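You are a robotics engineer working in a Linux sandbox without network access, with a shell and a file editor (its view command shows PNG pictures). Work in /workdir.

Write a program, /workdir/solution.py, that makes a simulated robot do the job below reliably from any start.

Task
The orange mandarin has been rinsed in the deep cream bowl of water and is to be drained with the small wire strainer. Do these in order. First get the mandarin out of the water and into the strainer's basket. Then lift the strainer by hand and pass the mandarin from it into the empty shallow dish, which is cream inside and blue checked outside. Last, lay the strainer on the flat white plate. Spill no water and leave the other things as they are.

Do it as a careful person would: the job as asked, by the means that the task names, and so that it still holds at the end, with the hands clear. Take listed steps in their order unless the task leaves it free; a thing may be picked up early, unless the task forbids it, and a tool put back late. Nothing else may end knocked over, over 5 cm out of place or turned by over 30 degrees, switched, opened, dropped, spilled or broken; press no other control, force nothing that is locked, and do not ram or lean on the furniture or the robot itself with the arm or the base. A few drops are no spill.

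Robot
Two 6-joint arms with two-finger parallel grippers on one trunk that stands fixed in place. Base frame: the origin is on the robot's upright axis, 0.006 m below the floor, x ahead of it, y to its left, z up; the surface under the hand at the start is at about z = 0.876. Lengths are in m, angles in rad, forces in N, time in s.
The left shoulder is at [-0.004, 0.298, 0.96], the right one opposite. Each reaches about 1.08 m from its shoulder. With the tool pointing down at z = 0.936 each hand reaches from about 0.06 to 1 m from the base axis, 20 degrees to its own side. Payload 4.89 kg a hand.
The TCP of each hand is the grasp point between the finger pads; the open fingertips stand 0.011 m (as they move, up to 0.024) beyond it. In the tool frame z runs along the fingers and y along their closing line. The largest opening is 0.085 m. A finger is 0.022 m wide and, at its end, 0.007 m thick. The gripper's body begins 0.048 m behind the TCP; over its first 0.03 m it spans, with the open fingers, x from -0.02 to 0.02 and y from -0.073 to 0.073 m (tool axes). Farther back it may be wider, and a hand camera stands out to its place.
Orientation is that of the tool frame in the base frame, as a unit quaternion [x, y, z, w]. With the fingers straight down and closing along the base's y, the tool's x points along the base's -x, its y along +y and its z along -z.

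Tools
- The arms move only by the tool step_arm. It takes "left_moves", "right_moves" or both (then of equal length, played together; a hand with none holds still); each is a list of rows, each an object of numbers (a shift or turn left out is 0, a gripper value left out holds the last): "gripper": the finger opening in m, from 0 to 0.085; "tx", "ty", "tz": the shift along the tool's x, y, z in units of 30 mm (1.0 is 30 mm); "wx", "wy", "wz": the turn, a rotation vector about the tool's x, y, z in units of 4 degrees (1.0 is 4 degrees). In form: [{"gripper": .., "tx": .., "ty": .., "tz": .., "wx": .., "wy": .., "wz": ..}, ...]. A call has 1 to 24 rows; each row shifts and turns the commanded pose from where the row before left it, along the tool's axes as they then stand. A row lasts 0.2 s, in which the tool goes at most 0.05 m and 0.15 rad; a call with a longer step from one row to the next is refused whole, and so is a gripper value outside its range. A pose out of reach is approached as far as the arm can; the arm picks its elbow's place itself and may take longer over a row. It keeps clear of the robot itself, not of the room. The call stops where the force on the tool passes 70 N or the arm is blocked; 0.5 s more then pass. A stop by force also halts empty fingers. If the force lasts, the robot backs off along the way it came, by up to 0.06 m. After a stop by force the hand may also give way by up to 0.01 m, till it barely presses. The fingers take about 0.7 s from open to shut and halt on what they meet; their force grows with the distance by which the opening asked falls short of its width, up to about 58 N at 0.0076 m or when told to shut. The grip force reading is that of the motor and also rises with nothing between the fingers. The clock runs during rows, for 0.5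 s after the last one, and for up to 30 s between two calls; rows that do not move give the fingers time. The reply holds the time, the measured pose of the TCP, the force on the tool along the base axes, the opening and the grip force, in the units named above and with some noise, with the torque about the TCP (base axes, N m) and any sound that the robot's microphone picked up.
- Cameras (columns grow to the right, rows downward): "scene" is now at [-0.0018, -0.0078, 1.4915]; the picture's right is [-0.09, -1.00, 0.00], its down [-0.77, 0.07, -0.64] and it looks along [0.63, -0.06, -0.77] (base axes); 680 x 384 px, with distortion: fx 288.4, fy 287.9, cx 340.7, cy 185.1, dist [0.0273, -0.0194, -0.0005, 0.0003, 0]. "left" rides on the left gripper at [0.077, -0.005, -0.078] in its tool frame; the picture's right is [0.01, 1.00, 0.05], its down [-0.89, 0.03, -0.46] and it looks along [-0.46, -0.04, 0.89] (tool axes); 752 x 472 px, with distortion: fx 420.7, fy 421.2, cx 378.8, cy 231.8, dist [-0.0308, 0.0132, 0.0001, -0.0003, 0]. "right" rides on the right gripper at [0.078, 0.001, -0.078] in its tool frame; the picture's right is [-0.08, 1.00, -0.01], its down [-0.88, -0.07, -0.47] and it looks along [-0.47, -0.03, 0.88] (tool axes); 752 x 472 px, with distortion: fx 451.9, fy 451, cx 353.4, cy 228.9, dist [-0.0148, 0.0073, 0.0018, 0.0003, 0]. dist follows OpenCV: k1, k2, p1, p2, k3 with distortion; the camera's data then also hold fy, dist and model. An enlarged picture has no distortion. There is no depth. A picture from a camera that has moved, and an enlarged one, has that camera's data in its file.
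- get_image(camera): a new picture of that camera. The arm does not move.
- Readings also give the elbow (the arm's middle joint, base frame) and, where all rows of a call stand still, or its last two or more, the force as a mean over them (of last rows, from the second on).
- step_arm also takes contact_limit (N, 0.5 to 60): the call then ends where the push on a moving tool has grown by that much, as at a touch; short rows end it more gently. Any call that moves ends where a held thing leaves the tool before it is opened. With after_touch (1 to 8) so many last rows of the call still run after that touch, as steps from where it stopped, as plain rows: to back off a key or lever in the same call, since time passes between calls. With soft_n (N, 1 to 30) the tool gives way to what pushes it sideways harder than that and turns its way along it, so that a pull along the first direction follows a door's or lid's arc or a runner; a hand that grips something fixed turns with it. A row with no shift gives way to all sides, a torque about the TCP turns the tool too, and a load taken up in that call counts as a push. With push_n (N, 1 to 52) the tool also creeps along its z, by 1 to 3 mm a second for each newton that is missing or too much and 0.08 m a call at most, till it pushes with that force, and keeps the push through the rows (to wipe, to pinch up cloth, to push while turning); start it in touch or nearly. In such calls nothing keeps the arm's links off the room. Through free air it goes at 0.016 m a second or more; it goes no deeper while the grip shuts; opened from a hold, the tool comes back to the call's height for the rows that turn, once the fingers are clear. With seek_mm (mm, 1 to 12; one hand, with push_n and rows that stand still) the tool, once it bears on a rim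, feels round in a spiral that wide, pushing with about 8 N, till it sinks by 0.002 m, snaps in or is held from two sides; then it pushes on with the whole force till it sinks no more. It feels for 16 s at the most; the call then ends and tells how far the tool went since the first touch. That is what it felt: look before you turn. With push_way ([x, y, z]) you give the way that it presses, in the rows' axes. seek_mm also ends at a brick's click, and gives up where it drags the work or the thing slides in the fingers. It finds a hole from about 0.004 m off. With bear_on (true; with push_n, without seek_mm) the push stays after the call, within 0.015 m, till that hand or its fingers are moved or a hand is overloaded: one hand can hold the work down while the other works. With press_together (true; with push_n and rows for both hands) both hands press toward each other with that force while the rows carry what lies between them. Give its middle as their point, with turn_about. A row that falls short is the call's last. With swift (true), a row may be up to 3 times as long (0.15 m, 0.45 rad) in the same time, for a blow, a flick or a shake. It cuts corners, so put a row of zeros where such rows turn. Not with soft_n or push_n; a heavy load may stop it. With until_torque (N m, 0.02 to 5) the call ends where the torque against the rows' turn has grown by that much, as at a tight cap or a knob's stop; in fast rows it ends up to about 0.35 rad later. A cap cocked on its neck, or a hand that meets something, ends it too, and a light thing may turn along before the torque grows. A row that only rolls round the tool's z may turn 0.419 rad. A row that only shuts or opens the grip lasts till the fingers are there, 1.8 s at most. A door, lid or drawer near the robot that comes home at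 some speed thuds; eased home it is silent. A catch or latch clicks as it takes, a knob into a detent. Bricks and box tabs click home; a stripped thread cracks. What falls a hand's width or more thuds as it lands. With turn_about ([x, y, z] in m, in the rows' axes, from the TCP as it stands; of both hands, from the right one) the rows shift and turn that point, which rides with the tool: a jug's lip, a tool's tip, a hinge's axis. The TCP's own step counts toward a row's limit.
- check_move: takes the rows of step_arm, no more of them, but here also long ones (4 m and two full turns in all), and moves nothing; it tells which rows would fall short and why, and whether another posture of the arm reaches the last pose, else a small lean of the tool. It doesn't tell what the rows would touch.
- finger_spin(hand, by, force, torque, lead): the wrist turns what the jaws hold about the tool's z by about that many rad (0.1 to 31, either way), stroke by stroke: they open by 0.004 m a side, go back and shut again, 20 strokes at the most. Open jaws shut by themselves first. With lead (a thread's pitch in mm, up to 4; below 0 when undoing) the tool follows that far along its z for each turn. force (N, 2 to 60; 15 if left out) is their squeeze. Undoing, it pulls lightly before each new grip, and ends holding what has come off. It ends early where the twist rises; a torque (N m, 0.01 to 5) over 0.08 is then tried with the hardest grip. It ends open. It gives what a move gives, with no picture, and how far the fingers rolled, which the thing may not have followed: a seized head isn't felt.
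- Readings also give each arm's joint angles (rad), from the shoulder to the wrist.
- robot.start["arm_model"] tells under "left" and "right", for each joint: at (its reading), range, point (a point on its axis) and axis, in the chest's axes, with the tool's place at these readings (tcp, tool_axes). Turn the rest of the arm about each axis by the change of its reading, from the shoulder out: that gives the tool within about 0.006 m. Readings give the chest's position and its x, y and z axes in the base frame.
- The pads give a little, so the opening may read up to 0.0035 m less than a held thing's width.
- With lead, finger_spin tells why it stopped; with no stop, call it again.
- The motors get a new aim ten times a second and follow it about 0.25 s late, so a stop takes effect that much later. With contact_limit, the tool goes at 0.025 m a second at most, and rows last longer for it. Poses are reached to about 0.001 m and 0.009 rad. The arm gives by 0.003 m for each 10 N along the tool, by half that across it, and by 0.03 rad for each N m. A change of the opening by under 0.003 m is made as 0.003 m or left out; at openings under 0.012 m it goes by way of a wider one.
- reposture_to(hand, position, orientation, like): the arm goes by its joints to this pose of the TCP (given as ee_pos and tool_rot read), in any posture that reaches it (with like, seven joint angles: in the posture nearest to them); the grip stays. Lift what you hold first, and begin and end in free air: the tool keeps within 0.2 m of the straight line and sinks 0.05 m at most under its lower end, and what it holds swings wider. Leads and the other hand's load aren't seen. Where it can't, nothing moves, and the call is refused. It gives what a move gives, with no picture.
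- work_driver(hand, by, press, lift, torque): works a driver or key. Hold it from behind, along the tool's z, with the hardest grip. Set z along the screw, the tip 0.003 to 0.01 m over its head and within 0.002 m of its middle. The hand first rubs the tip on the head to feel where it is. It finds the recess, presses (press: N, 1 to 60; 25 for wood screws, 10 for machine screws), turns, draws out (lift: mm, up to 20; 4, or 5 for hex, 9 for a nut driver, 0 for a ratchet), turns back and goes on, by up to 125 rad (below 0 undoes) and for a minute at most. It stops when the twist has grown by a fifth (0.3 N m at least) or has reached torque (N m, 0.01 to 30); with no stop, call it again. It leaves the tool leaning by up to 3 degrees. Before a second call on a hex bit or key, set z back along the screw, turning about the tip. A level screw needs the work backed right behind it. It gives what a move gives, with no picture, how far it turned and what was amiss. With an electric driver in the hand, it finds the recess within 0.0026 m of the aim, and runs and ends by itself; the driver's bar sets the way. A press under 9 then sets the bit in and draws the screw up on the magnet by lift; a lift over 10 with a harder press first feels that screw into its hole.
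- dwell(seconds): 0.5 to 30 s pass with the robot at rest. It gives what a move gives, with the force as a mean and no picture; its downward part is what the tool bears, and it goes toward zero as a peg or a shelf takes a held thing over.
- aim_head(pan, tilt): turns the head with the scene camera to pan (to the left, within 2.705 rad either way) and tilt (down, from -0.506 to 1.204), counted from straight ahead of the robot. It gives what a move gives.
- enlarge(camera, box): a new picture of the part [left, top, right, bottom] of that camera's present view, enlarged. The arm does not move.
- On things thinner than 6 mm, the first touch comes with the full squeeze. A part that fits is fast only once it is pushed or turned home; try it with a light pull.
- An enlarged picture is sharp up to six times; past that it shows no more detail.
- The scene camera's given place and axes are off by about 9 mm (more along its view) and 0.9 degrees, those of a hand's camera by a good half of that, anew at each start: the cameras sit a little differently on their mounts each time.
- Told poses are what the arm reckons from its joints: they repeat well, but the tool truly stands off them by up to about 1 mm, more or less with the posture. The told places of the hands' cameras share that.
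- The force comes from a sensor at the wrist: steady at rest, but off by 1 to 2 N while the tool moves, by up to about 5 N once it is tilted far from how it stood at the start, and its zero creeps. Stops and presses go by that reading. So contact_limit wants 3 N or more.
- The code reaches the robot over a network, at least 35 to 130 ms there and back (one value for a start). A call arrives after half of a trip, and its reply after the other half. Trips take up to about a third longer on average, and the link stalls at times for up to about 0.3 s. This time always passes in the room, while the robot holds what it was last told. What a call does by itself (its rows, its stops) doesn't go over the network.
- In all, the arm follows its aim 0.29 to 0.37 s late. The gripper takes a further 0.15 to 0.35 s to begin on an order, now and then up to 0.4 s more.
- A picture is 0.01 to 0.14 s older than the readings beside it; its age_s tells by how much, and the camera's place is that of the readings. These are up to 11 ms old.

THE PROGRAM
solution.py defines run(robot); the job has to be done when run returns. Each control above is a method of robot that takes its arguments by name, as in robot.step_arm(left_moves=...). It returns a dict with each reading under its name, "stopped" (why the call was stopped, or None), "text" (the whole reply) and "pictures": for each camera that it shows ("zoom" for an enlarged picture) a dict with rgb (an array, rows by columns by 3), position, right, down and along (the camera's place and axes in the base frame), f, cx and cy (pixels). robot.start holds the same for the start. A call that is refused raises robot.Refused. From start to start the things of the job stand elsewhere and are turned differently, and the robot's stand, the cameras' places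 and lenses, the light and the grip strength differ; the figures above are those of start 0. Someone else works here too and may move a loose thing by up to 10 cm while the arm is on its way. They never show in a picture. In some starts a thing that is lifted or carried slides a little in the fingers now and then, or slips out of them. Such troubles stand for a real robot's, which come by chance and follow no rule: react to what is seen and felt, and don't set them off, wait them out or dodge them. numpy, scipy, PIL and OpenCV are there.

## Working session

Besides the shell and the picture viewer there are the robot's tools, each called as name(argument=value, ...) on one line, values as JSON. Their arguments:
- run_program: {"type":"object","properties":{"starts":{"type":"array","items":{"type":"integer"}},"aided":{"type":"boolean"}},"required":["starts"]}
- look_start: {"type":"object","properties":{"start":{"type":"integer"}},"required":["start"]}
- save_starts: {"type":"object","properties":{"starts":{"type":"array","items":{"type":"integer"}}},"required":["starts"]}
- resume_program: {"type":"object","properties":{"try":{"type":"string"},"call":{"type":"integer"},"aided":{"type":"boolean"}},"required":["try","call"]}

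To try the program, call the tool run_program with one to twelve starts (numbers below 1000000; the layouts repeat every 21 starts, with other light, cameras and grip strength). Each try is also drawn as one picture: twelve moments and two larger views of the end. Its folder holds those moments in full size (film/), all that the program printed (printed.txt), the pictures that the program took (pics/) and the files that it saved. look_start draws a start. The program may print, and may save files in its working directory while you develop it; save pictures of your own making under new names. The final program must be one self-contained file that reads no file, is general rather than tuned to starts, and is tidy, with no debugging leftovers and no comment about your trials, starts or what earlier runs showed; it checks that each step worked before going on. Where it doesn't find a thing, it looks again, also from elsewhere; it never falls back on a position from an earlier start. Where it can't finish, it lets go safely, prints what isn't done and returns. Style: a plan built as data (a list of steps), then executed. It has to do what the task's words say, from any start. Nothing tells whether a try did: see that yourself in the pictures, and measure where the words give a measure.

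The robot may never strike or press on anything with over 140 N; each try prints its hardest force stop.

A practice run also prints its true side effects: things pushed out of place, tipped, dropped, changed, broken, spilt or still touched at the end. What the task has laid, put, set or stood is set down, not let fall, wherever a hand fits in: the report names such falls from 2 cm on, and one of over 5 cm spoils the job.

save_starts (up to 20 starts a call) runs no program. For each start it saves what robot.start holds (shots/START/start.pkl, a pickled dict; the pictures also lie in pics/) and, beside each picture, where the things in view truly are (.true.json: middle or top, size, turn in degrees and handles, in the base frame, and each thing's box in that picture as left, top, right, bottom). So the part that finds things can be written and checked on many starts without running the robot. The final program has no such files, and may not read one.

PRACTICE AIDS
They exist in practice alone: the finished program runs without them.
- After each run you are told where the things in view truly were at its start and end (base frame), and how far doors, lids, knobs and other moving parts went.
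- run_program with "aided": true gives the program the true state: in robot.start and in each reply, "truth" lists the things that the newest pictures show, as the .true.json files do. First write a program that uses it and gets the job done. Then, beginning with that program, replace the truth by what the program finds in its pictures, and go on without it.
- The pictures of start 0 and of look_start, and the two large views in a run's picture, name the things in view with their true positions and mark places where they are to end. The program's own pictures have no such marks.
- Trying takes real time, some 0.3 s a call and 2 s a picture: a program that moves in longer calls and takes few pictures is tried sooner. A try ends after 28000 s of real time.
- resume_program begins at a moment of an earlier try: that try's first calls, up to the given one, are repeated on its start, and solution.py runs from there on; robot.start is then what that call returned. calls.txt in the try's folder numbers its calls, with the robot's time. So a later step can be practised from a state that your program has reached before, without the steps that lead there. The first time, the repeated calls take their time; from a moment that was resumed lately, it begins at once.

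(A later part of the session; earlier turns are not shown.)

View /tmp/m.png

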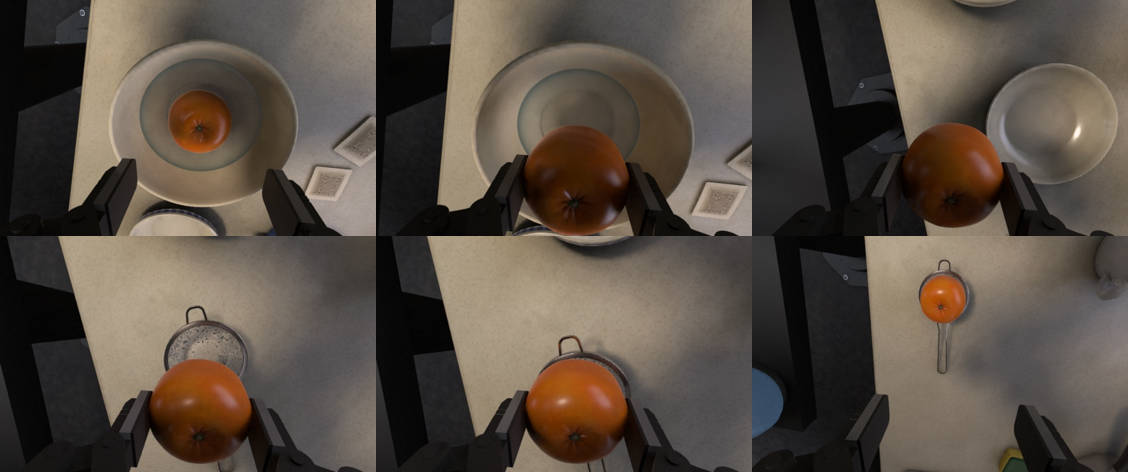

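run_program(starts=[2021,2022,2023,2024,2025,2026,2027,2028,2029,2030,2031])

```text
start 2021: the program ran to its end; ended at 216 s after 124 calls; force stops 0; side effects: none; picture: runs/067_start2021/film.png
truly, at the start (base frame, m): mandarin middle [0.457, 0.228, 0.906], turned -90.0 degrees; tea strainer middle [0.455, -0.231, 0.898], turned 153.0 degrees; checked dish middle [0.43, 0.038, 0.89], turned -72.0 degrees; side plate middle [0.786, 0.272, 0.885], turned -80.0 degrees; cereal bowl middle [0.457, 0.229, 0.909], turned -90.0 degrees; enamel mug middle [0.668, 0.147, 0.915], turned 153.0 degrees; tea bag middle [0.647, 0.22, 0.878]; tea bag middle [0.644, 0.285, 0.878]; enamel mug middle [0.651, -0.013, 0.915], turned -170.0 degrees; sugar bowl lid middle [0.865, 0.063, 0.946], turned -83.0 degrees; sugar bowl middle [0.865, 0.063, 0.905], turned -83.0 degrees; sponge middle [0.72, -0.442, 0.891]
truly, at the end (base frame, m): mandarin middle [0.427, 0.035, 0.902], turned 12.0 degrees; tea strainer middle [0.785, 0.278, 0.909], turned -75.0 degrees; checked dish middle [0.433, 0.04, 0.89], turned -70.0 degrees; side plate middle [0.786, 0.272, 0.885], turned -80.0 degrees; cereal bowl middle [0.457, 0.229, 0.909], turned -90.0 degrees; dial middle [0.618, 0.664, 0.923], turned to 0.0 degrees (shut 0.0, open 355.0); kitchen timer middle [0.618, 0.664, 0.892], turned -102.0 degrees; draining board middle [0.669, -0.657, 0.88], turned -84.0 degrees
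truly, parts that move: dial turns from 0 (shut) to 355 (open) degrees: 0 at the start, 0 to 0 on the way, 0 at the end; utensil drawer slides from 0 (shut) to 360 (open) mm: 0 at the start, 0 to 0 on the way, 0 at the end; linen drawer slides from 0 (shut) to 360 (open) mm: 0 at the start, 0 to 0 on the way, 0 at the end; washing-up liquid pump slides from 0 (shut) to 13 (open) mm: -0 at the start, -0 to -0 on the way, -0 at the end
step: get ready
step: find the mandarin
step: feel the height of the counter
step: find the other things
step: take the mandarin
step: set the mandarin in the basket
step: lift the strainer
step: tip the mandarin into the dish
step: take the strainer in a hand that reaches the plate
step: lay the strainer on the plate
step: withdraw the hands
Done.

start 2022: the program ran to its end; ended at 192 s after 118 calls; force stops 0; side effects: mandarin broken; picture: runs/067_start2022/film.png
truly, at the start (base frame, m): mandarin middle [0.489, 0.149, 0.892], turned -94.0 degrees; tea strainer middle [0.431, -0.289, 0.885], turned 174.0 degrees; checked dish middle [0.396, -0.112, 0.877], turned -91.0 degrees; side plate middle [0.818, 0.19, 0.871], turned -69.0 degrees; cereal bowl middle [0.489, 0.149, 0.895], turned -94.0 degrees; enamel mug middle [0.637, -0.017, 0.901], turned 172.0 degrees; tea bag middle [0.641, 0.122, 0.864]; tea bag middle [0.651, 0.186, 0.864]; sponge middle [0.597, -0.511, 0.88]; milk pan middle [0.691, -0.408, 0.91], turned 90.0 degrees; enamel mug middle [0.681, -0.127, 0.901], turned -172.0 degrees; kettle lid middle [0.825, -0.268, 0.974], turned 131.0 degrees
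truly, at the end (base frame, m): mandarin middle [0.378, -0.117, 0.889], turned -14.0 degrees; tea strainer middle [0.812, 0.184, 0.895], turned 60.0 degrees; checked dish middle [0.396, -0.109, 0.877], turned -93.0 degrees; side plate middle [0.818, 0.19, 0.871], turned -69.0 degrees; draining board middle [0.487, -0.741, 0.867], turned -96.0 degrees; sponge middle [0.597, -0.511, 0.88]
truly, parts that move: utensil drawer slides from 0 (shut) to 360 (open) mm: 0 at the start, 0 to 0 on the way, 0 at the end; dial turns from 0 (shut) to 355 (open) degrees: 0 at the start, 0 to 0 on the way, 0 at the end; linen drawer slides from 0 (shut) to 360 (open) mm: 0 at the start, 0 to 0 on the way, 0 at the end; washing-up liquid pump slides from 0 (shut) to 13 (open) mm: -0 at the start, -0 to -0 on the way, -0 at the end
step: get ready
step: find the mandarin
step: feel the height of the counter
step: find the other things
step: take the mandarin
step: set the mandarin in the basket
step: lift the strainer
step: tip the mandarin into the dish
step: take the strainer in a hand that reaches the plate
step: lay the strainer on the plate
step: withdraw the hands
Done.

start 2023: the program ran to its end; ended at 222 s after 117 calls; force stops 0; side effects: none; picture: runs/067_start2023/film.png
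truly, at the start (base frame, m): mandarin middle [0.434, 0.284, 0.905], turned -96.0 degrees; tea strainer middle [0.547, -0.17, 0.898], turned 116.0 degrees; checked dish middle [0.386, 0.007, 0.89], turned -87.0 degrees; side plate middle [0.69, 0.476, 0.884], turned 162.0 degrees; cereal bowl middle [0.434, 0.284, 0.908], turned -96.0 degrees; sponge middle [0.67, -0.387, 0.892]; tea bag middle [0.619, 0.319, 0.878]; tea bag middle [0.62, 0.254, 0.878]; enamel mug middle [0.61, 0.164, 0.914], turned 155.0 degrees; milk pan middle [0.736, -0.287, 0.923], turned 116.0 degrees; enamel mug middle [0.729, 0.018, 0.914], turned -178.0 degrees; linen drawer middle [0.509, -0.191, 0.745], slid to 0.0 (shut 0.0, open 0.36)
truly, at the end (base frame, m): mandarin middle [0.379, 0.004, 0.902], turned -138.0 degrees; tea strainer middle [0.691, 0.482, 0.908], turned -90.0 degrees; checked dish middle [0.385, 0.007, 0.89], turned -87.0 degrees; side plate middle [0.69, 0.476, 0.884], turned 162.0 degrees; cereal bowl middle [0.434, 0.284, 0.908], turned -96.0 degrees; draining board middle [0.611, -0.623, 0.88], turned -86.0 degrees; tea bag middle [0.619, 0.319, 0.878]; left igniter button middle [0.501, -0.886, 0.871], slid to -0.0 (shut 0.0, open 0.003)
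truly, parts that move: linen drawer slides from 0 (shut) to 360 (open) mm: 0 at the start, 0 to 0 on the way, 0 at the end; left igniter button slides from 0 (shut) to 3 (open) mm: -0 at the start, -0 to -0 on the way, -0 at the end; utensil drawer slides from 0 (shut) to 360 (open) mm: 0 at the start, 0 to 0 on the way, 0 at the end; dial turns from 0 (shut) to 355 (open) degrees: 0 at the start, 0 to 0 on the way, 0 at the end; aisle light switch turns from 0 (shut) to 48 (open) degrees: -0 at the start, -0 to -0 on the way, -0 at the end; washing-up liquid pump slides from 0 (shut) to 13 (open) mm: -0 at the start, -0 to -0 on the way, -0 at the end; spray bottle trigger turns from 0 (shut) to 20 (open) degrees: -0 at the start, -0 to -0 on the way, -0 at the end
step: get ready
step: find the mandarin
step: feel the height of the counter
step: find the other things
step: take the mandarin
step: set the mandarin in the basket
step: lift the strainer
step: tip the mandarin into the dish
step: take the strainer in a hand that reaches the plate
step: lay the strainer on the plate
step: withdraw the hands
Done.

start 2024: the program ran to its end; ended at 219 s after 119 calls; force stops 0; side effects: none; picture: runs/067_start2024/film.png
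truly, at the start (base frame, m): mandarin middle [0.472, 0.24, 0.904], turned -95.0 degrees; tea strainer middle [0.546, -0.201, 0.897], turned 76.0 degrees; checked dish middle [0.462, 0.035, 0.888], turned 101.0 degrees; side plate middle [0.762, 0.51, 0.883], turned 62.0 degrees; cereal bowl middle [0.472, 0.24, 0.907], turned -95.0 degrees; tea bag middle [0.629, 0.234, 0.876]; tea bag middle [0.627, 0.299, 0.876]; enamel mug middle [0.667, 0.073, 0.913], turned -145.0 degrees; enamel mug middle [0.681, -0.038, 0.913], turned -145.0 degrees; sponge middle [0.696, -0.437, 0.892]; milk pan middle [0.769, -0.293, 0.921], turned 104.0 degrees; sugar bowl lid middle [0.806, 0.145, 0.944], turned -98.0 degrees; linen drawer middle [0.526, -0.213, 0.744], slid to 0.0 (shut 0.0, open 0.36); sugar bowl middle [0.806, 0.145, 0.903], turned -98.0 degrees; kettle lid middle [0.864, -0.092, 0.986], turned 143.0 degrees
truly, at the end (base frame, m): mandarin middle [0.459, 0.037, 0.9], turned -170.0 degrees; tea strainer middle [0.765, 0.518, 0.907], turned -105.0 degrees; checked dish middle [0.455, 0.03, 0.888], turned 101.0 degrees; side plate middle [0.762, 0.51, 0.883], turned 62.0 degrees; cereal bowl middle [0.472, 0.24, 0.907], turned -95.0 degrees; draining board middle [0.637, -0.642, 0.878], turned -85.0 degrees; dial middle [0.63, 0.699, 0.921], turned to 0.0 degrees (shut 0.0, open 355.0); tea bag middle [0.627, 0.299, 0.876]
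truly, parts that move: linen drawer slides from 0 (shut) to 360 (open) mm: 0 at the start, 0 to 0 on the way, 0 at the end; dial turns from 0 (shut) to 355 (open) degrees: 0 at the start, 0 to 0 on the way, 0 at the end; utensil drawer slides from 0 (shut) to 360 (open) mm: 0 at the start, 0 to 0 on the way, 0 at the end; washing-up liquid pump slides from 0 (shut) to 13 (open) mm: -0 at the start, -0 to -0 on the way, -0 at the end; spray bottle trigger turns from 0 (shut) to 20 (open) degrees: -0 at the start, -0 to -0 on the way, -0 at the end
step: get ready
step: find the mandarin
step: feel the height of the counter
step: find the other things
step: take the mandarin
step: set the mandarin in the basket
step: lift the strainer
step: tip the mandarin into the dish
step: take the strainer in a hand that reaches the plate
step: lay the strainer on the plate
step: withdraw the hands
Done.

start 2025: the program ran to its end; ended at 218 s after 120 calls; force stops 0; side effects: none; picture: runs/067_start2025/film.png
truly, at the start (base frame, m): mandarin middle [0.503, 0.207, 0.895], turned -90.0 degrees; tea strainer middle [0.52, -0.113, 0.887], turned 138.0 degrees; checked dish middle [0.428, 0.059, 0.879], turned -82.0 degrees; side plate middle [0.81, 0.47, 0.873], turned 75.0 degrees; cereal bowl middle [0.503, 0.207, 0.897], turned -90.0 degrees; enamel mug middle [0.686, -0.038, 0.903], turned -110.0 degrees; tea bag middle [0.66, 0.283, 0.867]; tea bag middle [0.662, 0.218, 0.867]; enamel mug middle [0.703, 0.138, 0.903], turned -174.0 degrees; kettle lid middle [0.913, -0.128, 0.976], turned 75.0 degrees; linen drawer middle [0.559, -0.228, 0.734], slid to 0.0 (shut 0.0, open 0.36); stove kettle middle [0.909, -0.141, 0.955], turned 75.0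 degrees; utensil drawer middle [0.508, 0.445, 0.734], slid to 0.0 (shut 0.0, open 0.36); sugar bowl lid middle [0.85, 0.082, 0.94], turned -77.0 degrees; sponge middle [0.723, -0.444, 0.88]
truly, at the end (base frame, m): mandarin middle [0.402, 0.055, 0.891], turned -45.0 degrees; tea strainer middle [0.808, 0.476, 0.897], turned -60.0 degrees; checked dish middle [0.426, 0.056, 0.879], turned -82.0 degrees; side plate middle [0.81, 0.47, 0.873], turned 75.0 degrees; cereal bowl middle [0.503, 0.207, 0.897], turned -90.0 degrees
truly, parts that move: linen drawer slides from 0 (shut) to 360 (open) mm: 0 at the start, 0 to 0 on the way, 0 at the end; utensil drawer slides from 0 (shut) to 360 (open) mm: 0 at the start, 0 to 0 on the way, 0 at the end; dial turns from 0 (shut) to 355 (open) degrees: 0 at the start, 0 to 0 on the way, 0 at the end; washing-up liquid pump slides from 0 (shut) to 13 (open) mm: -0 at the start, -0 to -0 on the way, -0 at the end; spray bottle trigger turns from 0 (shut) to 20 (open) degrees: -0 at the start, -0 to -0 on the way, -0 at the end
step: get ready
step: find the mandarin
step: feel the height of the counter
step: find the other things
step: take the mandarin
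step: set the mandarin in the basket
step: lift the strainer
step: tip the mandarin into the dish
step: take the strainer in a hand that reaches the plate
step: lay the strainer on the plate
step: withdraw the hands
Done.

start 2026: the program ran to its end; ended at 182 s after 105 calls; force stops 0; side effects: none; picture: runs/067_start2026/film.png
truly, at the start (base frame, m): mandarin middle [0.508, 0.229, 0.91], turned -98.0 degrees; tea strainer middle [0.579, -0.146, 0.902], turned 75.0 degrees; checked dish middle [0.439, 0.044, 0.894], turned 40.0 degrees; side plate middle [0.845, 0.327, 0.888], turned 79.0 degrees; cereal bowl middle [0.508, 0.229, 0.912], turned -98.0 degrees; milk pan middle [0.806, -0.284, 0.925], turned 68.0 degrees; enamel mug middle [0.754, -0.024, 0.918], turned -130.0 degrees; tea bag middle [0.683, 0.238, 0.882]; sponge middle [0.72, -0.425, 0.896]; tea bag middle [0.684, 0.303, 0.882]; linen drawer middle [0.565, -0.204, 0.749], slid to 0.0 (shut 0.0, open 0.36); enamel mug middle [0.764, 0.156, 0.918], turned -158.0 degrees
truly, at the end (base frame, m): mandarin middle [0.442, 0.069, 0.906], turned 42.0 degrees; tea strainer middle [0.844, 0.332, 0.912], turned -75.0 degrees; checked dish middle [0.44, 0.044, 0.894], turned 39.0 degrees; side plate middle [0.845, 0.327, 0.888], turned 79.0 degrees; cereal bowl middle [0.508, 0.229, 0.912], turned -98.0 degrees; draining board middle [0.66, -0.638, 0.884], turned -87.0 degrees
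truly, parts that move: linen drawer slides from 0 (shut) to 360 (open) mm: 0 at the start, 0 to 0 on the way, 0 at the end; utensil drawer slides from 0 (shut) to 360 (open) mm: 0 at the start, 0 to 0 on the way, 0 at the end; dial turns from 0 (shut) to 355 (open) degrees: 0 at the start, 0 to 0 on the way, 0 at the end; main switch turns from 0 (shut) to 48 (open) degrees: 48 at the start, 48 to 48 on the way, 48 at the end; water pump switch turns from 0 (shut) to 48 (open) degrees: 48 at the start, 48 to 48 on the way, 48 at the end; fridge switch turns from 0 (shut) to 48 (open) degrees: 48 at the start, 48 to 48 on the way, 48 at the end; washing-up liquid pump slides from 0 (shut) to 13 (open) mm: -0 at the start, -0 to -0 on the way, -0 at the end
step: get ready
step: find the mandarin
step: feel the height of the counter
step: find the other things
step: take the mandarin
step: set the mandarin in the basket
step: lift the strainer
step: tip the mandarin into the dish
step: take the strainer in a hand that reaches the plate
step: lay the strainer on the plate
step: withdraw the hands
Done.

start 2027: the program ran to its end; ended at 193 s after 116 calls; force stops 0; side effects: mandarin broken; picture: runs/067_start2027/film.png
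truly, at the start (base frame, m): mandarin middle [0.583, 0.182, 0.894], turned -77.0 degrees; tea strainer middle [0.512, -0.178, 0.887], turned -77.0 degrees; checked dish middle [0.506, 0.024, 0.878], turned 87.0 degrees; side plate middle [0.892, 0.24, 0.873], turned -37.0 degrees; cereal bowl middle [0.583, 0.182, 0.897], turned -77.0 degrees; tea bag middle [0.728, 0.157, 0.866]; enamel mug middle [0.708, 0.047, 0.903], turned 141.0 degrees; tea bag middle [0.735, 0.221, 0.866]; enamel mug middle [0.723, -0.128, 0.903], turned -140.0 degrees; sugar bowl lid middle [0.886, 0.016, 0.937], turned -108.0 degrees; linen drawer middle [0.559, -0.27, 0.734], slid to 0.0 (shut 0.0, open 0.36)
truly, at the end (base frame, m): mandarin middle [0.515, 0.007, 0.89], turned 178.0 degrees; tea strainer middle [0.89, 0.244, 0.897], turned -61.0 degrees; checked dish middle [0.505, 0.024, 0.878], turned 87.0 degrees; side plate middle [0.892, 0.241, 0.873], turned -37.0 degrees; draining board middle [0.605, -0.711, 0.868], turned -94.0 degrees
truly, parts that move: linen drawer slides from 0 (shut) to 360 (open) mm: 0 at the start, 0 to 0 on the way, 0 at the end; utensil drawer slides from 0 (shut) to 360 (open) mm: 0 at the start, 0 to 0 on the way, 0 at the end; dial turns from 0 (shut) to 355 (open) degrees: 0 at the start, 0 to 0 on the way, 0 at the end; washing-up liquid pump slides from 0 (shut) to 13 (open) mm: -0 at the start, -0 to -0 on the way, -0 at the end
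step: get ready
step: find the mandarin
step: feel the height of the counter
step: find the other things
step: take the mandarin
step: set the mandarin in the basket
step: lift the strainer
step: tip the mandarin into the dish
step: take the strainer in a hand that reaches the plate
step: lay the strainer on the plate
step: withdraw the hands
Done.

start 2028: the program ran to its end; ended at 209 s after 115 calls; force stops 0; side effects: none; picture: runs/067_start2028/film.png
truly, at the start (base frame, m): mandarin middle [0.509, 0.208, 0.901], turned -71.0 degrees; tea strainer middle [0.511, -0.236, 0.894], turned 136.0 degrees; checked dish middle [0.549, -0.004, 0.885], turned 22.0 degrees; side plate middle [0.732, 0.47, 0.88], turned 75.0 degrees; cereal bowl middle [0.509, 0.208, 0.904], turned -71.0 degrees; enamel mug middle [0.728, -0.075, 0.91], turned -153.0 degrees; enamel mug middle [0.668, 0.099, 0.91], turned -149.0 degrees; tea bag middle [0.669, 0.212, 0.873]; milk pan middle [0.795, -0.301, 0.919], turned 119.0 degrees; tea bag middle [0.668, 0.277, 0.873]; linen drawer middle [0.565, -0.234, 0.741], slid to 0.0 (shut 0.0, open 0.36); sponge middle [0.73, -0.451, 0.886]; kettle lid middle [0.92, -0.096, 0.983], turned 141.0 degrees
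truly, at the end (base frame, m): mandarin middle [0.54, 0.002, 0.897], turned -60.0 degrees; tea strainer middle [0.731, 0.476, 0.904], turned -59.0 degrees; checked dish middle [0.552, -0.003, 0.885], turned 22.0 degrees; side plate middle [0.732, 0.47, 0.88], turned 75.0 degrees; cereal bowl middle [0.509, 0.208, 0.904], turned -71.0 degrees; dial middle [0.67, 0.64, 0.918], turned to 0.0 degrees (shut 0.0, open 355.0)
truly, parts that move: linen drawer slides from 0 (shut) to 360 (open) mm: 0 at the start, 0 to 0 on the way, 0 at the end; dial turns from 0 (shut) to 355 (open) degrees: 0 at the start, 0 to 0 on the way, 0 at the end; utensil drawer slides from 0 (shut) to 360 (open) mm: 0 at the start, 0 to 0 on the way, 0 at the end; washing-up liquid pump slides from 0 (shut) to 13 (open) mm: -0 at the start, -0 to -0 on the way, -0 at the end; spray bottle trigger turns from 0 (shut) to 20 (open) degrees: -0 at the start, -0 to -0 on the way, -0 at the end
step: get ready
step: find the mandarin
step: feel the height of the counter
step: find the other things
step: take the mandarin
step: set the mandarin in the basket
step: lift the strainer
step: tip the mandarin into the dish
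step: take the strainer in a hand that reaches the plate
step: lay the strainer on the plate
step: withdraw the hands
Done.

start 2029: the program ran to its end; ended at 177 s after 102 calls; force stops 0; side effects: none; picture: runs/067_start2029/film.png
truly, at the start (base frame, m): mandarin middle [0.469, 0.233, 0.898], turned -95.0 degrees; tea strainer middle [0.511, -0.107, 0.89], turned 35.0 degrees; checked dish middle [0.406, 0.056, 0.882], turned -28.0 degrees; side plate middle [0.725, 0.412, 0.876], turned -74.0 degrees; cereal bowl middle [0.469, 0.233, 0.9], turned -95.0 degrees; tea bag middle [0.656, 0.281, 0.87]; tea bag middle [0.652, 0.216, 0.87]; enamel mug middle [0.684, 0.128, 0.906], turned 109.0 degrees; sugar bowl lid middle [0.855, 0.119, 0.943], turned -120.0 degrees; sugar bowl middle [0.855, 0.119, 0.899], turned -120.0 degrees; lid middle [1.006, 0.298, 1.076], turned -144.0 degrees
truly, at the end (base frame, m): mandarin middle [0.4, 0.056, 0.894], turned 118.0 degrees; tea strainer middle [0.732, 0.408, 0.9], turned 135.0 degrees; checked dish middle [0.406, 0.056, 0.882], turned -28.0 degrees; side plate middle [0.725, 0.412, 0.876], turned -74.0 degrees; draining board middle [0.585, -0.658, 0.872], turned -90.0 degrees; cereal bowl middle [0.469, 0.233, 0.9], turned -95.0 degrees
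truly, parts that move: dial turns from 0 (shut) to 355 (open) degrees: 0 at the start, 0 to 0 on the way, 0 at the end; utensil drawer slides from 0 (shut) to 360 (open) mm: 0 at the start, 0 to 0 on the way, 0 at the end; linen drawer slides from 0 (shut) to 360 (open) mm: 0 at the start, 0 to 0 on the way, 0 at the end; washing-up liquid pump slides from 0 (shut) to 13 (open) mm: -0 at the start, -0 to -0 on the way, -0 at the end; spray bottle trigger turns from 0 (shut) to 20 (open) degrees: -0 at the start, -0 to -0 on the way, -0 at the end
step: get ready
step: find the mandarin
step: feel the height of the counter
step: find the other things
step: take the mandarin
step: set the mandarin in the basket
step: lift the strainer
step: tip the mandarin into the dish
step: take the strainer in a hand that reaches the plate
step: lay the strainer on the plate
step: withdraw the hands
Done.

start 2030: the program ran to its end; ended at 222 s after 121 calls; force stops 0; side effects: none; picture: runs/067_start2030/film.png
truly, at the start (base frame, m): mandarin middle [0.517, 0.094, 0.894], turned -85.0 degrees; tea strainer middle [0.448, -0.359, 0.887], turned 36.0 degrees; checked dish middle [0.484, -0.102, 0.878], turned -58.0 degrees; side plate middle [0.858, 0.235, 0.873], turned 83.0 degrees; cereal bowl middle [0.517, 0.094, 0.897], turned -85.0 degrees; tea bag middle [0.68, 0.136, 0.866]; tea bag middle [0.671, 0.072, 0.866]; milk pan middle [0.73, -0.453, 0.909], turned 98.0 degrees; sponge middle [0.628, -0.592, 0.879]; enamel mug middle [0.74, -0.045, 0.903], turned -169.0 degrees; enamel mug middle [0.682, -0.217, 0.903], turned 173.0 degrees; kettle lid middle [0.882, -0.288, 0.976], turned 149.0 degrees; linen drawer middle [0.499, -0.353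, 0.734], slid to 0.0 (shut 0.0, open 0.36); main switch middle [0.899, -0.46, 0.932], turned to 48.0 degrees (shut 0.0, open 48.0); water pump switch middle [0.895, -0.505, 0.932], turned to 48.0 degrees (shut 0.0, open 48.0); utensil drawer middle [0.555, 0.32, 0.734], slid to 0.0 (shut 0.0, open 0.36)
truly, at the end (base frame, m): mandarin middle [0.456, -0.117, 0.891], turned 172.0 degrees; tea strainer middle [0.852, 0.245, 0.897], turned -60.0 degrees; checked dish middle [0.474, -0.102, 0.878], turned -56.0 degrees; side plate middle [0.858, 0.235, 0.873], turned 83.0 degrees; draining board middle [0.541, -0.795, 0.868], turned -94.0 degrees; sponge middle [0.628, -0.592, 0.879]
truly, parts that move: linen drawer slides from 0 (shut) to 360 (open) mm: 0 at the start, 0 to 0 on the way, 0 at the end; main switch turns from 0 (shut) to 48 (open) degrees: 48 at the start, 48 to 48 on the way, 48 at the end; water pump switch turns from 0 (shut) to 48 (open) degrees: 48 at the start, 48 to 48 on the way, 48 at the end; utensil drawer slides from 0 (shut) to 360 (open) mm: 0 at the start, 0 to 0 on the way, 0 at the end; dial turns from 0 (shut) to 355 (open) degrees: 0 at the start, 0 to 0 on the way, 0 at the end; washing-up liquid pump slides from 0 (shut) to 13 (open) mm: -0 at the start, -0 to -0 on the way, -0 at the end; spray bottle trigger turns from 0 (shut) to 20 (open) degrees: -0 at the start, -0 to -0 on the way, -0 at the end
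step: get ready
step: find the mandarin
step: feel the height of the counter
step: find the other things
step: take the mandarin
step: set the mandarin in the basket
step: lift the strainer
step: tip the mandarin into the dish
step: take the strainer in a hand that reaches the plate
step: lay the strainer on the plate
step: withdraw the hands
Done.

start 2031: the program ran to its end; ended at 196 s after 113 calls; force stops 0; side effects: mandarin broken; picture: runs/067_start2031/film.png
truly, at the start (base frame, m): mandarin middle [0.423, 0.235, 0.906], turned -96.0 degrees; tea strainer middle [0.448, -0.123, 0.899], turned -93.0 degrees; checked dish middle [0.406, 0.08, 0.89], turned 94.0 degrees; side plate middle [0.669, 0.467, 0.885], turned 7.0 degrees; cereal bowl middle [0.423, 0.235, 0.909], turned -96.0 degrees; tea bag middle [0.604, 0.246, 0.878]; tea bag middle [0.601, 0.311, 0.878]; enamel mug middle [0.669, 0.166, 0.915], turned 113.0 degrees; sponge middle [0.677, -0.415, 0.891]; sugar bowl lid middle [0.807, 0.122, 0.957], turned -56.0 degrees; enamel mug middle [0.612, -0.023, 0.915], turned -112.0 degrees; sugar bowl middle [0.807, 0.122, 0.91], turned -56.0 degrees; milk pan middle [0.824, -0.3, 0.924], turned 105.0 degrees; linen drawer middle [0.509, -0.202, 0.745], slid to 0.0 (shut 0.0, open 0.36); lid middle [0.937, 0.364, 1.085], turned -54.0 degrees
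truly, at the end (base frame, m): mandarin middle [0.402, 0.092, 0.902], turned -78.0 degrees; tea strainer middle [0.671, 0.465, 0.909], turned 135.0 degrees; checked dish middle [0.408, 0.078, 0.89], turned 93.0 degrees; side plate middle [0.669, 0.467, 0.885], turned 7.0 degrees; cereal bowl middle [0.423, 0.235, 0.909], turned -96.0 degrees; draining board middle [0.626, -0.63, 0.88], turned -84.0 degrees; dial middle [0.583, 0.718, 0.923], turned to 0.0 degrees (shut 0.0, open 355.0); tea bag middle [0.601, 0.311, 0.878]; kitchen timer middle [0.583, 0.718, 0.892], turned -47.0 degrees
truly, parts that move: linen drawer slides from 0 (shut) to 360 (open) mm: 0 at the start, 0 to 0 on the way, 0 at the end; dial turns from 0 (shut) to 355 (open) degrees: 0 at the start, 0 to 0 on the way, 0 at the end; utensil drawer slides from 0 (shut) to 360 (open) mm: 0 at the start, 0 to 0 on the way, 0 at the end; washing-up liquid pump slides from 0 (shut) to 13 (open) mm: -0 at the start, -0 to -0 on the way, -0 at the end; spray bottle trigger turns from 0 (shut) to 20 (open) degrees: -0 at the start, -0 to -0 on the way, -0 at the end
step: get ready
step: find the mandarin
step: feel the height of the counter
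step: find the other things
step: take the mandarin
step: set the mandarin in the basket
step: lift the strainer
step: tip the mandarin into the dish
step: take the strainer in a hand that reaches the plate
step: lay the strainer on the plate
step: withdraw the hands
Done.
```

```bash
cd /workdir; md5sum solution.py; ls runs | tail -30; for s in 2022 2027 2031; do echo == $s; ls runs/067_start$s; cat runs/067_start$s/printed.txt; done
```

```text
4afd43a8314f4b3f10238f643c39f025  solution.py
064_start1048
064_start1057
064_start1073
064_start1075
064_start2006
065_start1013
065_start1046
065_start1057
065_start1076
066_start2011
066_start2012
066_start2013
066_start2014
066_start2015
066_start2016
066_start2017
066_start2018
066_start2019
066_start2020
067_start2021
067_start2022
067_start2023
067_start2024
067_start2025
067_start2026
067_start2027
067_start2028
067_start2029
067_start2030
067_start2031
== 2022
calls.txt
film
film.png
pics
printed.txt
solution.py
step: get ready
step: find the mandarin
step: feel the height of the counter
step: find the other things
step: take the mandarin
step: set the mandarin in the basket
step: lift the strainer
step: tip the mandarin into the dish
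step: take the strainer in a hand that reaches the plate
step: lay the strainer on the plate
step: withdraw the hands
Done.
== 2027
calls.txt
film
film.png
pics
printed.txt
solution.py
step: get ready
step: find the mandarin
step: feel the height of the counter
step: find the other things
step: take the mandarin
step: set the mandarin in the basket
step: lift the strainer
step: tip the mandarin into the dish
step: take the strainer in a hand that reaches the plate
step: lay the strainer on the plate
step: withdraw the hands
Done.
== 2031
calls.txt
film
film.png
pics
printed.txt
solution.py
step: get ready
step: find the mandarin
step: feel the height of the counter
step: find the other things
step: take the mandarin
step: set the mandarin in the basket
step: lift the strainer
step: tip the mandarin into the dish
step: take the strainer in a hand that reaches the plate
step: lay the strainer on the plate
step: withdraw the hands
Done.
```

```bash
cd /workdir/dev; wc -l p*.py dbg.py; cat p5_hand.py
```

```text
   78 p1_geom.py
   80 p2_shapes.py
  153 p3_view.py
  252 p4_find.py
  241 p5_hand.py
  738 p6_job.py
   16 pk.py
    9 pv.py
   88 dbg.py
 1655 total
# ---------------------------------------------------------------- arms

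class Pace(namedtuple("Pace", "stride swing")):
    """The greatest shift and turn of one row."""

    def rows(self, poses):
        """How many rows each leg of a way takes."""
        return np.array([max(np.linalg.norm(place(b) - place(a)) / self.stride,
                             np.linalg.norm(turn_between(a, b)) / self.swing, 1e-6) for a, b in zip(poses, poses[1:])])

    def track(self, poses):
        """A way's first pose and its pose after each row, easing in and out."""
        marks = np.cumsum([0, *self.rows(poses)])
        ramp = [0.25, 0.6] if self.stride > SLOW.stride else []
        progress = np.cumsum([0] + ramp + [1] * int(marks[-1] + 1 - 2 * sum(ramp)) + ramp[::-1])
        track = []
        for where in np.interp(progress / progress[-1] * marks[-1], marks, np.arange(len(poses))):
            i = min(int(where), len(poses) - 2)
            a, b, share = poses[i], poses[i + 1], where - i
            track.append(shift(*share * (place(b) - place(a))) @ a @ turn(share * turn_between(a, b)))
        return track


BRISK, CAREFUL, GENTLE = Pace(0.04, 0.13), Pace(0.022, 0.09), Pace(0.012, 0.06)
SLOW, CREEP = Pace(0.005, 0.04), Pace(0.0012, 0.02)
TOLERANCE = Pace(0.012, 0.1)    # a hand that ends farther from its pose has fallen short
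MAX_ROWS = 24
FINGERS_DOWN = turn(np.pi * Y)
PARKING = {"left": (0.38, 0.48), "right": (0.36, -0.62)}
# What a hand holds: its pose in the tool's frame, its hull, and its hull should it slide down in the fingers.
Load = namedtuple("Load", "name pose body droop")


class Setback(Exception):
    """A step didn't go as planned; the plan may take it up again."""


class Link:
    """The robot with its latest readings."""

    def __init__(self, robot):
        self.robot = robot
        self.readings = dict(robot.start)

    def call(self, control, **arguments):
        try:
            reply = getattr(self.robot, control)(**arguments)
        except self.robot.Refused as refusal:
            raise Setback(f"{control} was refused: {refusal}") from refusal
        self.readings.update(reply)
        return reply

    def picture(self, camera, box=None):
        if box is None:
            return self.call("get_image", camera=camera)["pictures"][camera]
        return self.call("enlarge", camera=camera, box=[int(value) for value in box])["pictures"]["zoom"]


class Arm:
    """Closed-form geometry of an arm with its elbow up and its wrist as at the start."""

    MAX_ROLL = 2.9
    UNDER_JOINT = circle(0.05, 8)[:, 0] - 0.08 * Z

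    def __init__(self, model, chest):
        points, axes = np.array(model["point"]), np.array(model["axis"])

        def span(a, b):
            return np.linalg.norm(np.cross(points[b] - points[a], axes[1]))

        self.base = points[0] + chest
        self.offset = (points[5] - points[0]) @ axes[1]
        self.stretch = span(1, 3) + span(3, 4)
        self.neck = (points[6] - points[5]) @ axes[5]
        self.hand = np.linalg.norm(points[5] + self.neck * axes[5] - model["tcp"])
        self.other_upper_arm = self.base * [1, -0.7, 1]
        self.unreached = []

    def pointing_at(self, point, yaw, lean):
        """Tool pose at a point, with the fingers down but leaning away from the shoulder."""
        bearing = np.arctan2(*(point - self.base)[1::-1])
        return shift(*point) @ turn(bearing * Z) @ turn(-lean * Y) @ turn(yaw * Z) @ FINGERS_DOWN

    def wrist(self, tool):
        return place(tool) - self.hand * tool[:3, 2]

    def posture(self, tool):
        """Strain (infinite out of reach), roll of the last joint, and the places of the three wrist joints."""
        pointing, wrist = tool[:3, 2], self.wrist(tool)
        out = wrist - self.base
        bearing = np.arctan2(out[1], out[0]) - np.arcsin(self.offset / max(np.hypot(*out[:2]), 0.2))
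        across = np.array([-np.sin(bearing), np.cos(bearing), 0])
        ahead = unit(np.cross(pointing, across))
        knuckle = wrist - abs(self.neck) * ahead
        forearm = knuckle - self.offset * across
        roll = np.arctan2(tool[:3, 1] @ ahead, -tool[:3, 0] @ ahead)
        slack = self.stretch - np.linalg.norm(forearm - self.base)
        sideways = abs(pointing @ across)
        gap = min(apart(joint, self.other_upper_arm) for joint in (wrist, knuckle, forearm))
        if slack < 0.012 or gap < 0.2 or np.hypot(*out[:2]) < 0.24 or sideways > 0.9 or abs(roll) > self.MAX_ROLL:
            strain = np.inf
        else:
            strain = 2 * max(0, 1 - slack / 0.1) ** 2 + sideways ** 4 + (roll / self.MAX_ROLL) ** 8 + 0.02 * roll ** 2
            strain += 100 * max(0, 0.3 - gap) + 20 * sum(np.linalg.norm(wrist - miss) < 0.06 for miss in self.unreached)
        return strain, roll, np.array([wrist, knuckle, forearm])

    def underside(self, tool):
        """Points just under the wrist's joints."""
        return (self.posture(tool)[2][:, None] + self.UNDER_JOINT).reshape(-1, 3)

    def strain(self, poses, first=0):
        """The worst strain along a way, from the first pose on; infinite if the last joint would have to jump."""
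        strains, rolls, _ = zip(*map(self.posture, poses))
        return np.inf if np.abs(np.diff(rolls)).max(initial=0) > np.pi else max(strains[first:])

    def routes(self, start, goal):
        """Ways between two poses, straight or bowed, turning either way: all along, early, or where it is easiest."""
        a, b = place(start), place(goal)
        twist = (goal @ inverse(start))[:2, :2]
        short = np.arctan2(twist[1, 0] - twist[0, 1], twist[0, 0] + twist[1, 1])
        at_ease = self.base + 0.55 * unit(((a + b) / 2 - self.base) * [1, 1, 0])
        at_ease[2] = max(a[2], b[2])
        steps = np.linspace(0, 1, 31)
        bulge = np.outer(np.sin(np.pi * steps), np.cross(Z, b - a))
        tracks = [(np.linspace(a, b, 31) + bow * bulge, np.minimum(haste * steps, 1))
                  for haste in (1, 2, 3) for bow in (0, 0.15, -0.15, 0.3, -0.3, 0.5, -0.5)]
        for begin, end in ((a, at_ease), (at_ease, b), (at_ease, at_ease)):
            points = np.concatenate([np.linspace(a, begin, 15), np.linspace(begin, end, 31), np.linspace(end, b, 15)])
            tracks.append((points, np.pad(steps, 15, "edge")))
        for yaw, (points, shares) in itertools.product((short, short - np.copysign(2 * np.pi, short)), tracks):
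            tilt = turn_between(turn(yaw * Z) @ start, goal)
            yield [make_pose(point, (turn(t * yaw * Z) @ start @ turn(t * tilt))[:3, :3])
                   for point, t in zip(points, shares)]


class Hand:
    def __init__(self, link, side):
        self.link, self.side = link, side
        self.arm = Arm(link.readings["arm_model"][side], np.array(link.readings["chest position"]))
        self.load = None
        self.camera_error = UNMOVED
        view = View(link.picture(side))
        self.mount = inverse(self.tool) @ view.camera
        top_ray = view.rays([(view.centre[0], 0)])[0] @ self.tool[:3, :3]
        past_fingers = unit(np.array([0.011, self.mount[1, 3], 0.011]) - place(self.mount))
        self.gaze = unit(top_ray + past_fingers)

    @property
    def tool(self):
        rotation = Rotation.from_quat(self.link.readings[self.side + "_tool_rot"])
        return make_pose(self.link.readings[self.side + "_ee_pos"], rotation.as_matrix())

    @property
    def opening(self):
        return self.link.readings[self.side + "_grip_width"]

    @property
    def squeeze(self):
        return self.link.readings[self.side + "_grasp_force"]

    def hull(self):
        """Points of the hand and its load, in the tool's frame."""
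        held = [transform(self.load.pose, self.load.body)] if self.load else []
        return np.concatenate(hand_parts(self.opening) + held)

    def view(self):
        view = View(self.link.picture(self.side), self.tool @ self.camera_error @ inverse(self.tool))
        for part in hand_parts(self.opening)[:4]:
            view.hide(view.project(transform(self.tool, part)))
        return view

    def calibrate(self):
        """Correct the camera's told pose by the open fingers; tells whether they were clearly seen."""
        view = View(self.link.picture(self.side))
        self.camera_error, support = mounting_error(view, self.tool)
        return support > 0.77

    def play(self, rows, **options):
        return self.link.call("step_arm", **{self.side + "_moves": rows}, **options)["stopped"]

    def set_opening(self, opening):
        self.play([{"gripper": float(np.clip(opening, 0, 0.085))}])

    def ease_opening(self, opening):
        """Move the fingers in the smallest steps that they make."""
        count = max(1, int(abs(opening - self.opening) / 0.004))
        self.play([{"gripper": float(value)} for value in np.linspace(self.opening, opening, count + 1)[1:]])

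    def pinch(self, width, squeeze):
        """Close on a soft thing of about that width until the grip steadily squeezes so much; tells whether it does."""
        for opening in np.arange(0.94 * width, 0.8 * width, -0.0008):
            # The jaws make no small moves, so they come from a wider opening each time.
            self.set_opening(opening + 0.007)
            self.set_opening(opening)
            if self.fingers_settle() and self.squeeze > squeeze:
                return True
        return False

    def fingers_settle(self):
        """Give the fingers time to finish their move; tells whether the opening then reads steady."""
        for _ in range(4):
            before = self.opening
            self.link.call("dwell", seconds=0.5)
            if abs(self.opening - before) < 0.0005:
                return True
        return False

    def follow(self, poses, pace, **options):
        """Go through the poses; returns why the robot stopped early, or None."""
        def row(before, after):
            values = [*place(inverse(before) @ after) / 0.03, *turn_between(before, after) / (4 * DEG)]
            return dict(zip(("tx", "ty", "tz", "wx", "wy", "wz"), map(float, values)))

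        track = pace.track([self.tool, *poses])
        for part in (track[i:i + MAX_ROWS + 1] for i in range(0, len(track) - 1, MAX_ROWS)):
            stopped = self.play(list(map(row, part, part[1:])), **options)
            if stopped:
                return stopped
            if TOLERANCE.rows([self.tool, part[-1]])[0] > 1:
                self.arm.unreached.append(self.arm.wrist(part[-1]))
                raise Setback(f"the {self.side} hand fell short")
        return None

    def move(self, poses, pace, **options):
        """Like follow, for ways on which nothing should be met."""
        stopped = self.follow(poses, pace, **options)
        if stopped:
            raise Setback(stopped)

    def reach_into(self, grasp, run_up, what):
        """Go along the fingers to a grasp; a touch at the very end is the surface that the thing lies on."""
        if self.follow([grasp @ shift(z=-run_up), grasp], SLOW, contact_limit=4):
            if np.linalg.norm(place(self.tool) - place(grasp)) > 0.006:
                raise Setback(f"the fingers met something before they were round the {what}")
            self.move([shift(z=0.001) @ self.tool], SLOW)

    def lower_to_touch(self, pose):
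        """Creep toward the pose; tells whether something was touched on the way."""
        return self.follow([pose], CREEP, contact_limit=3) is not None
```

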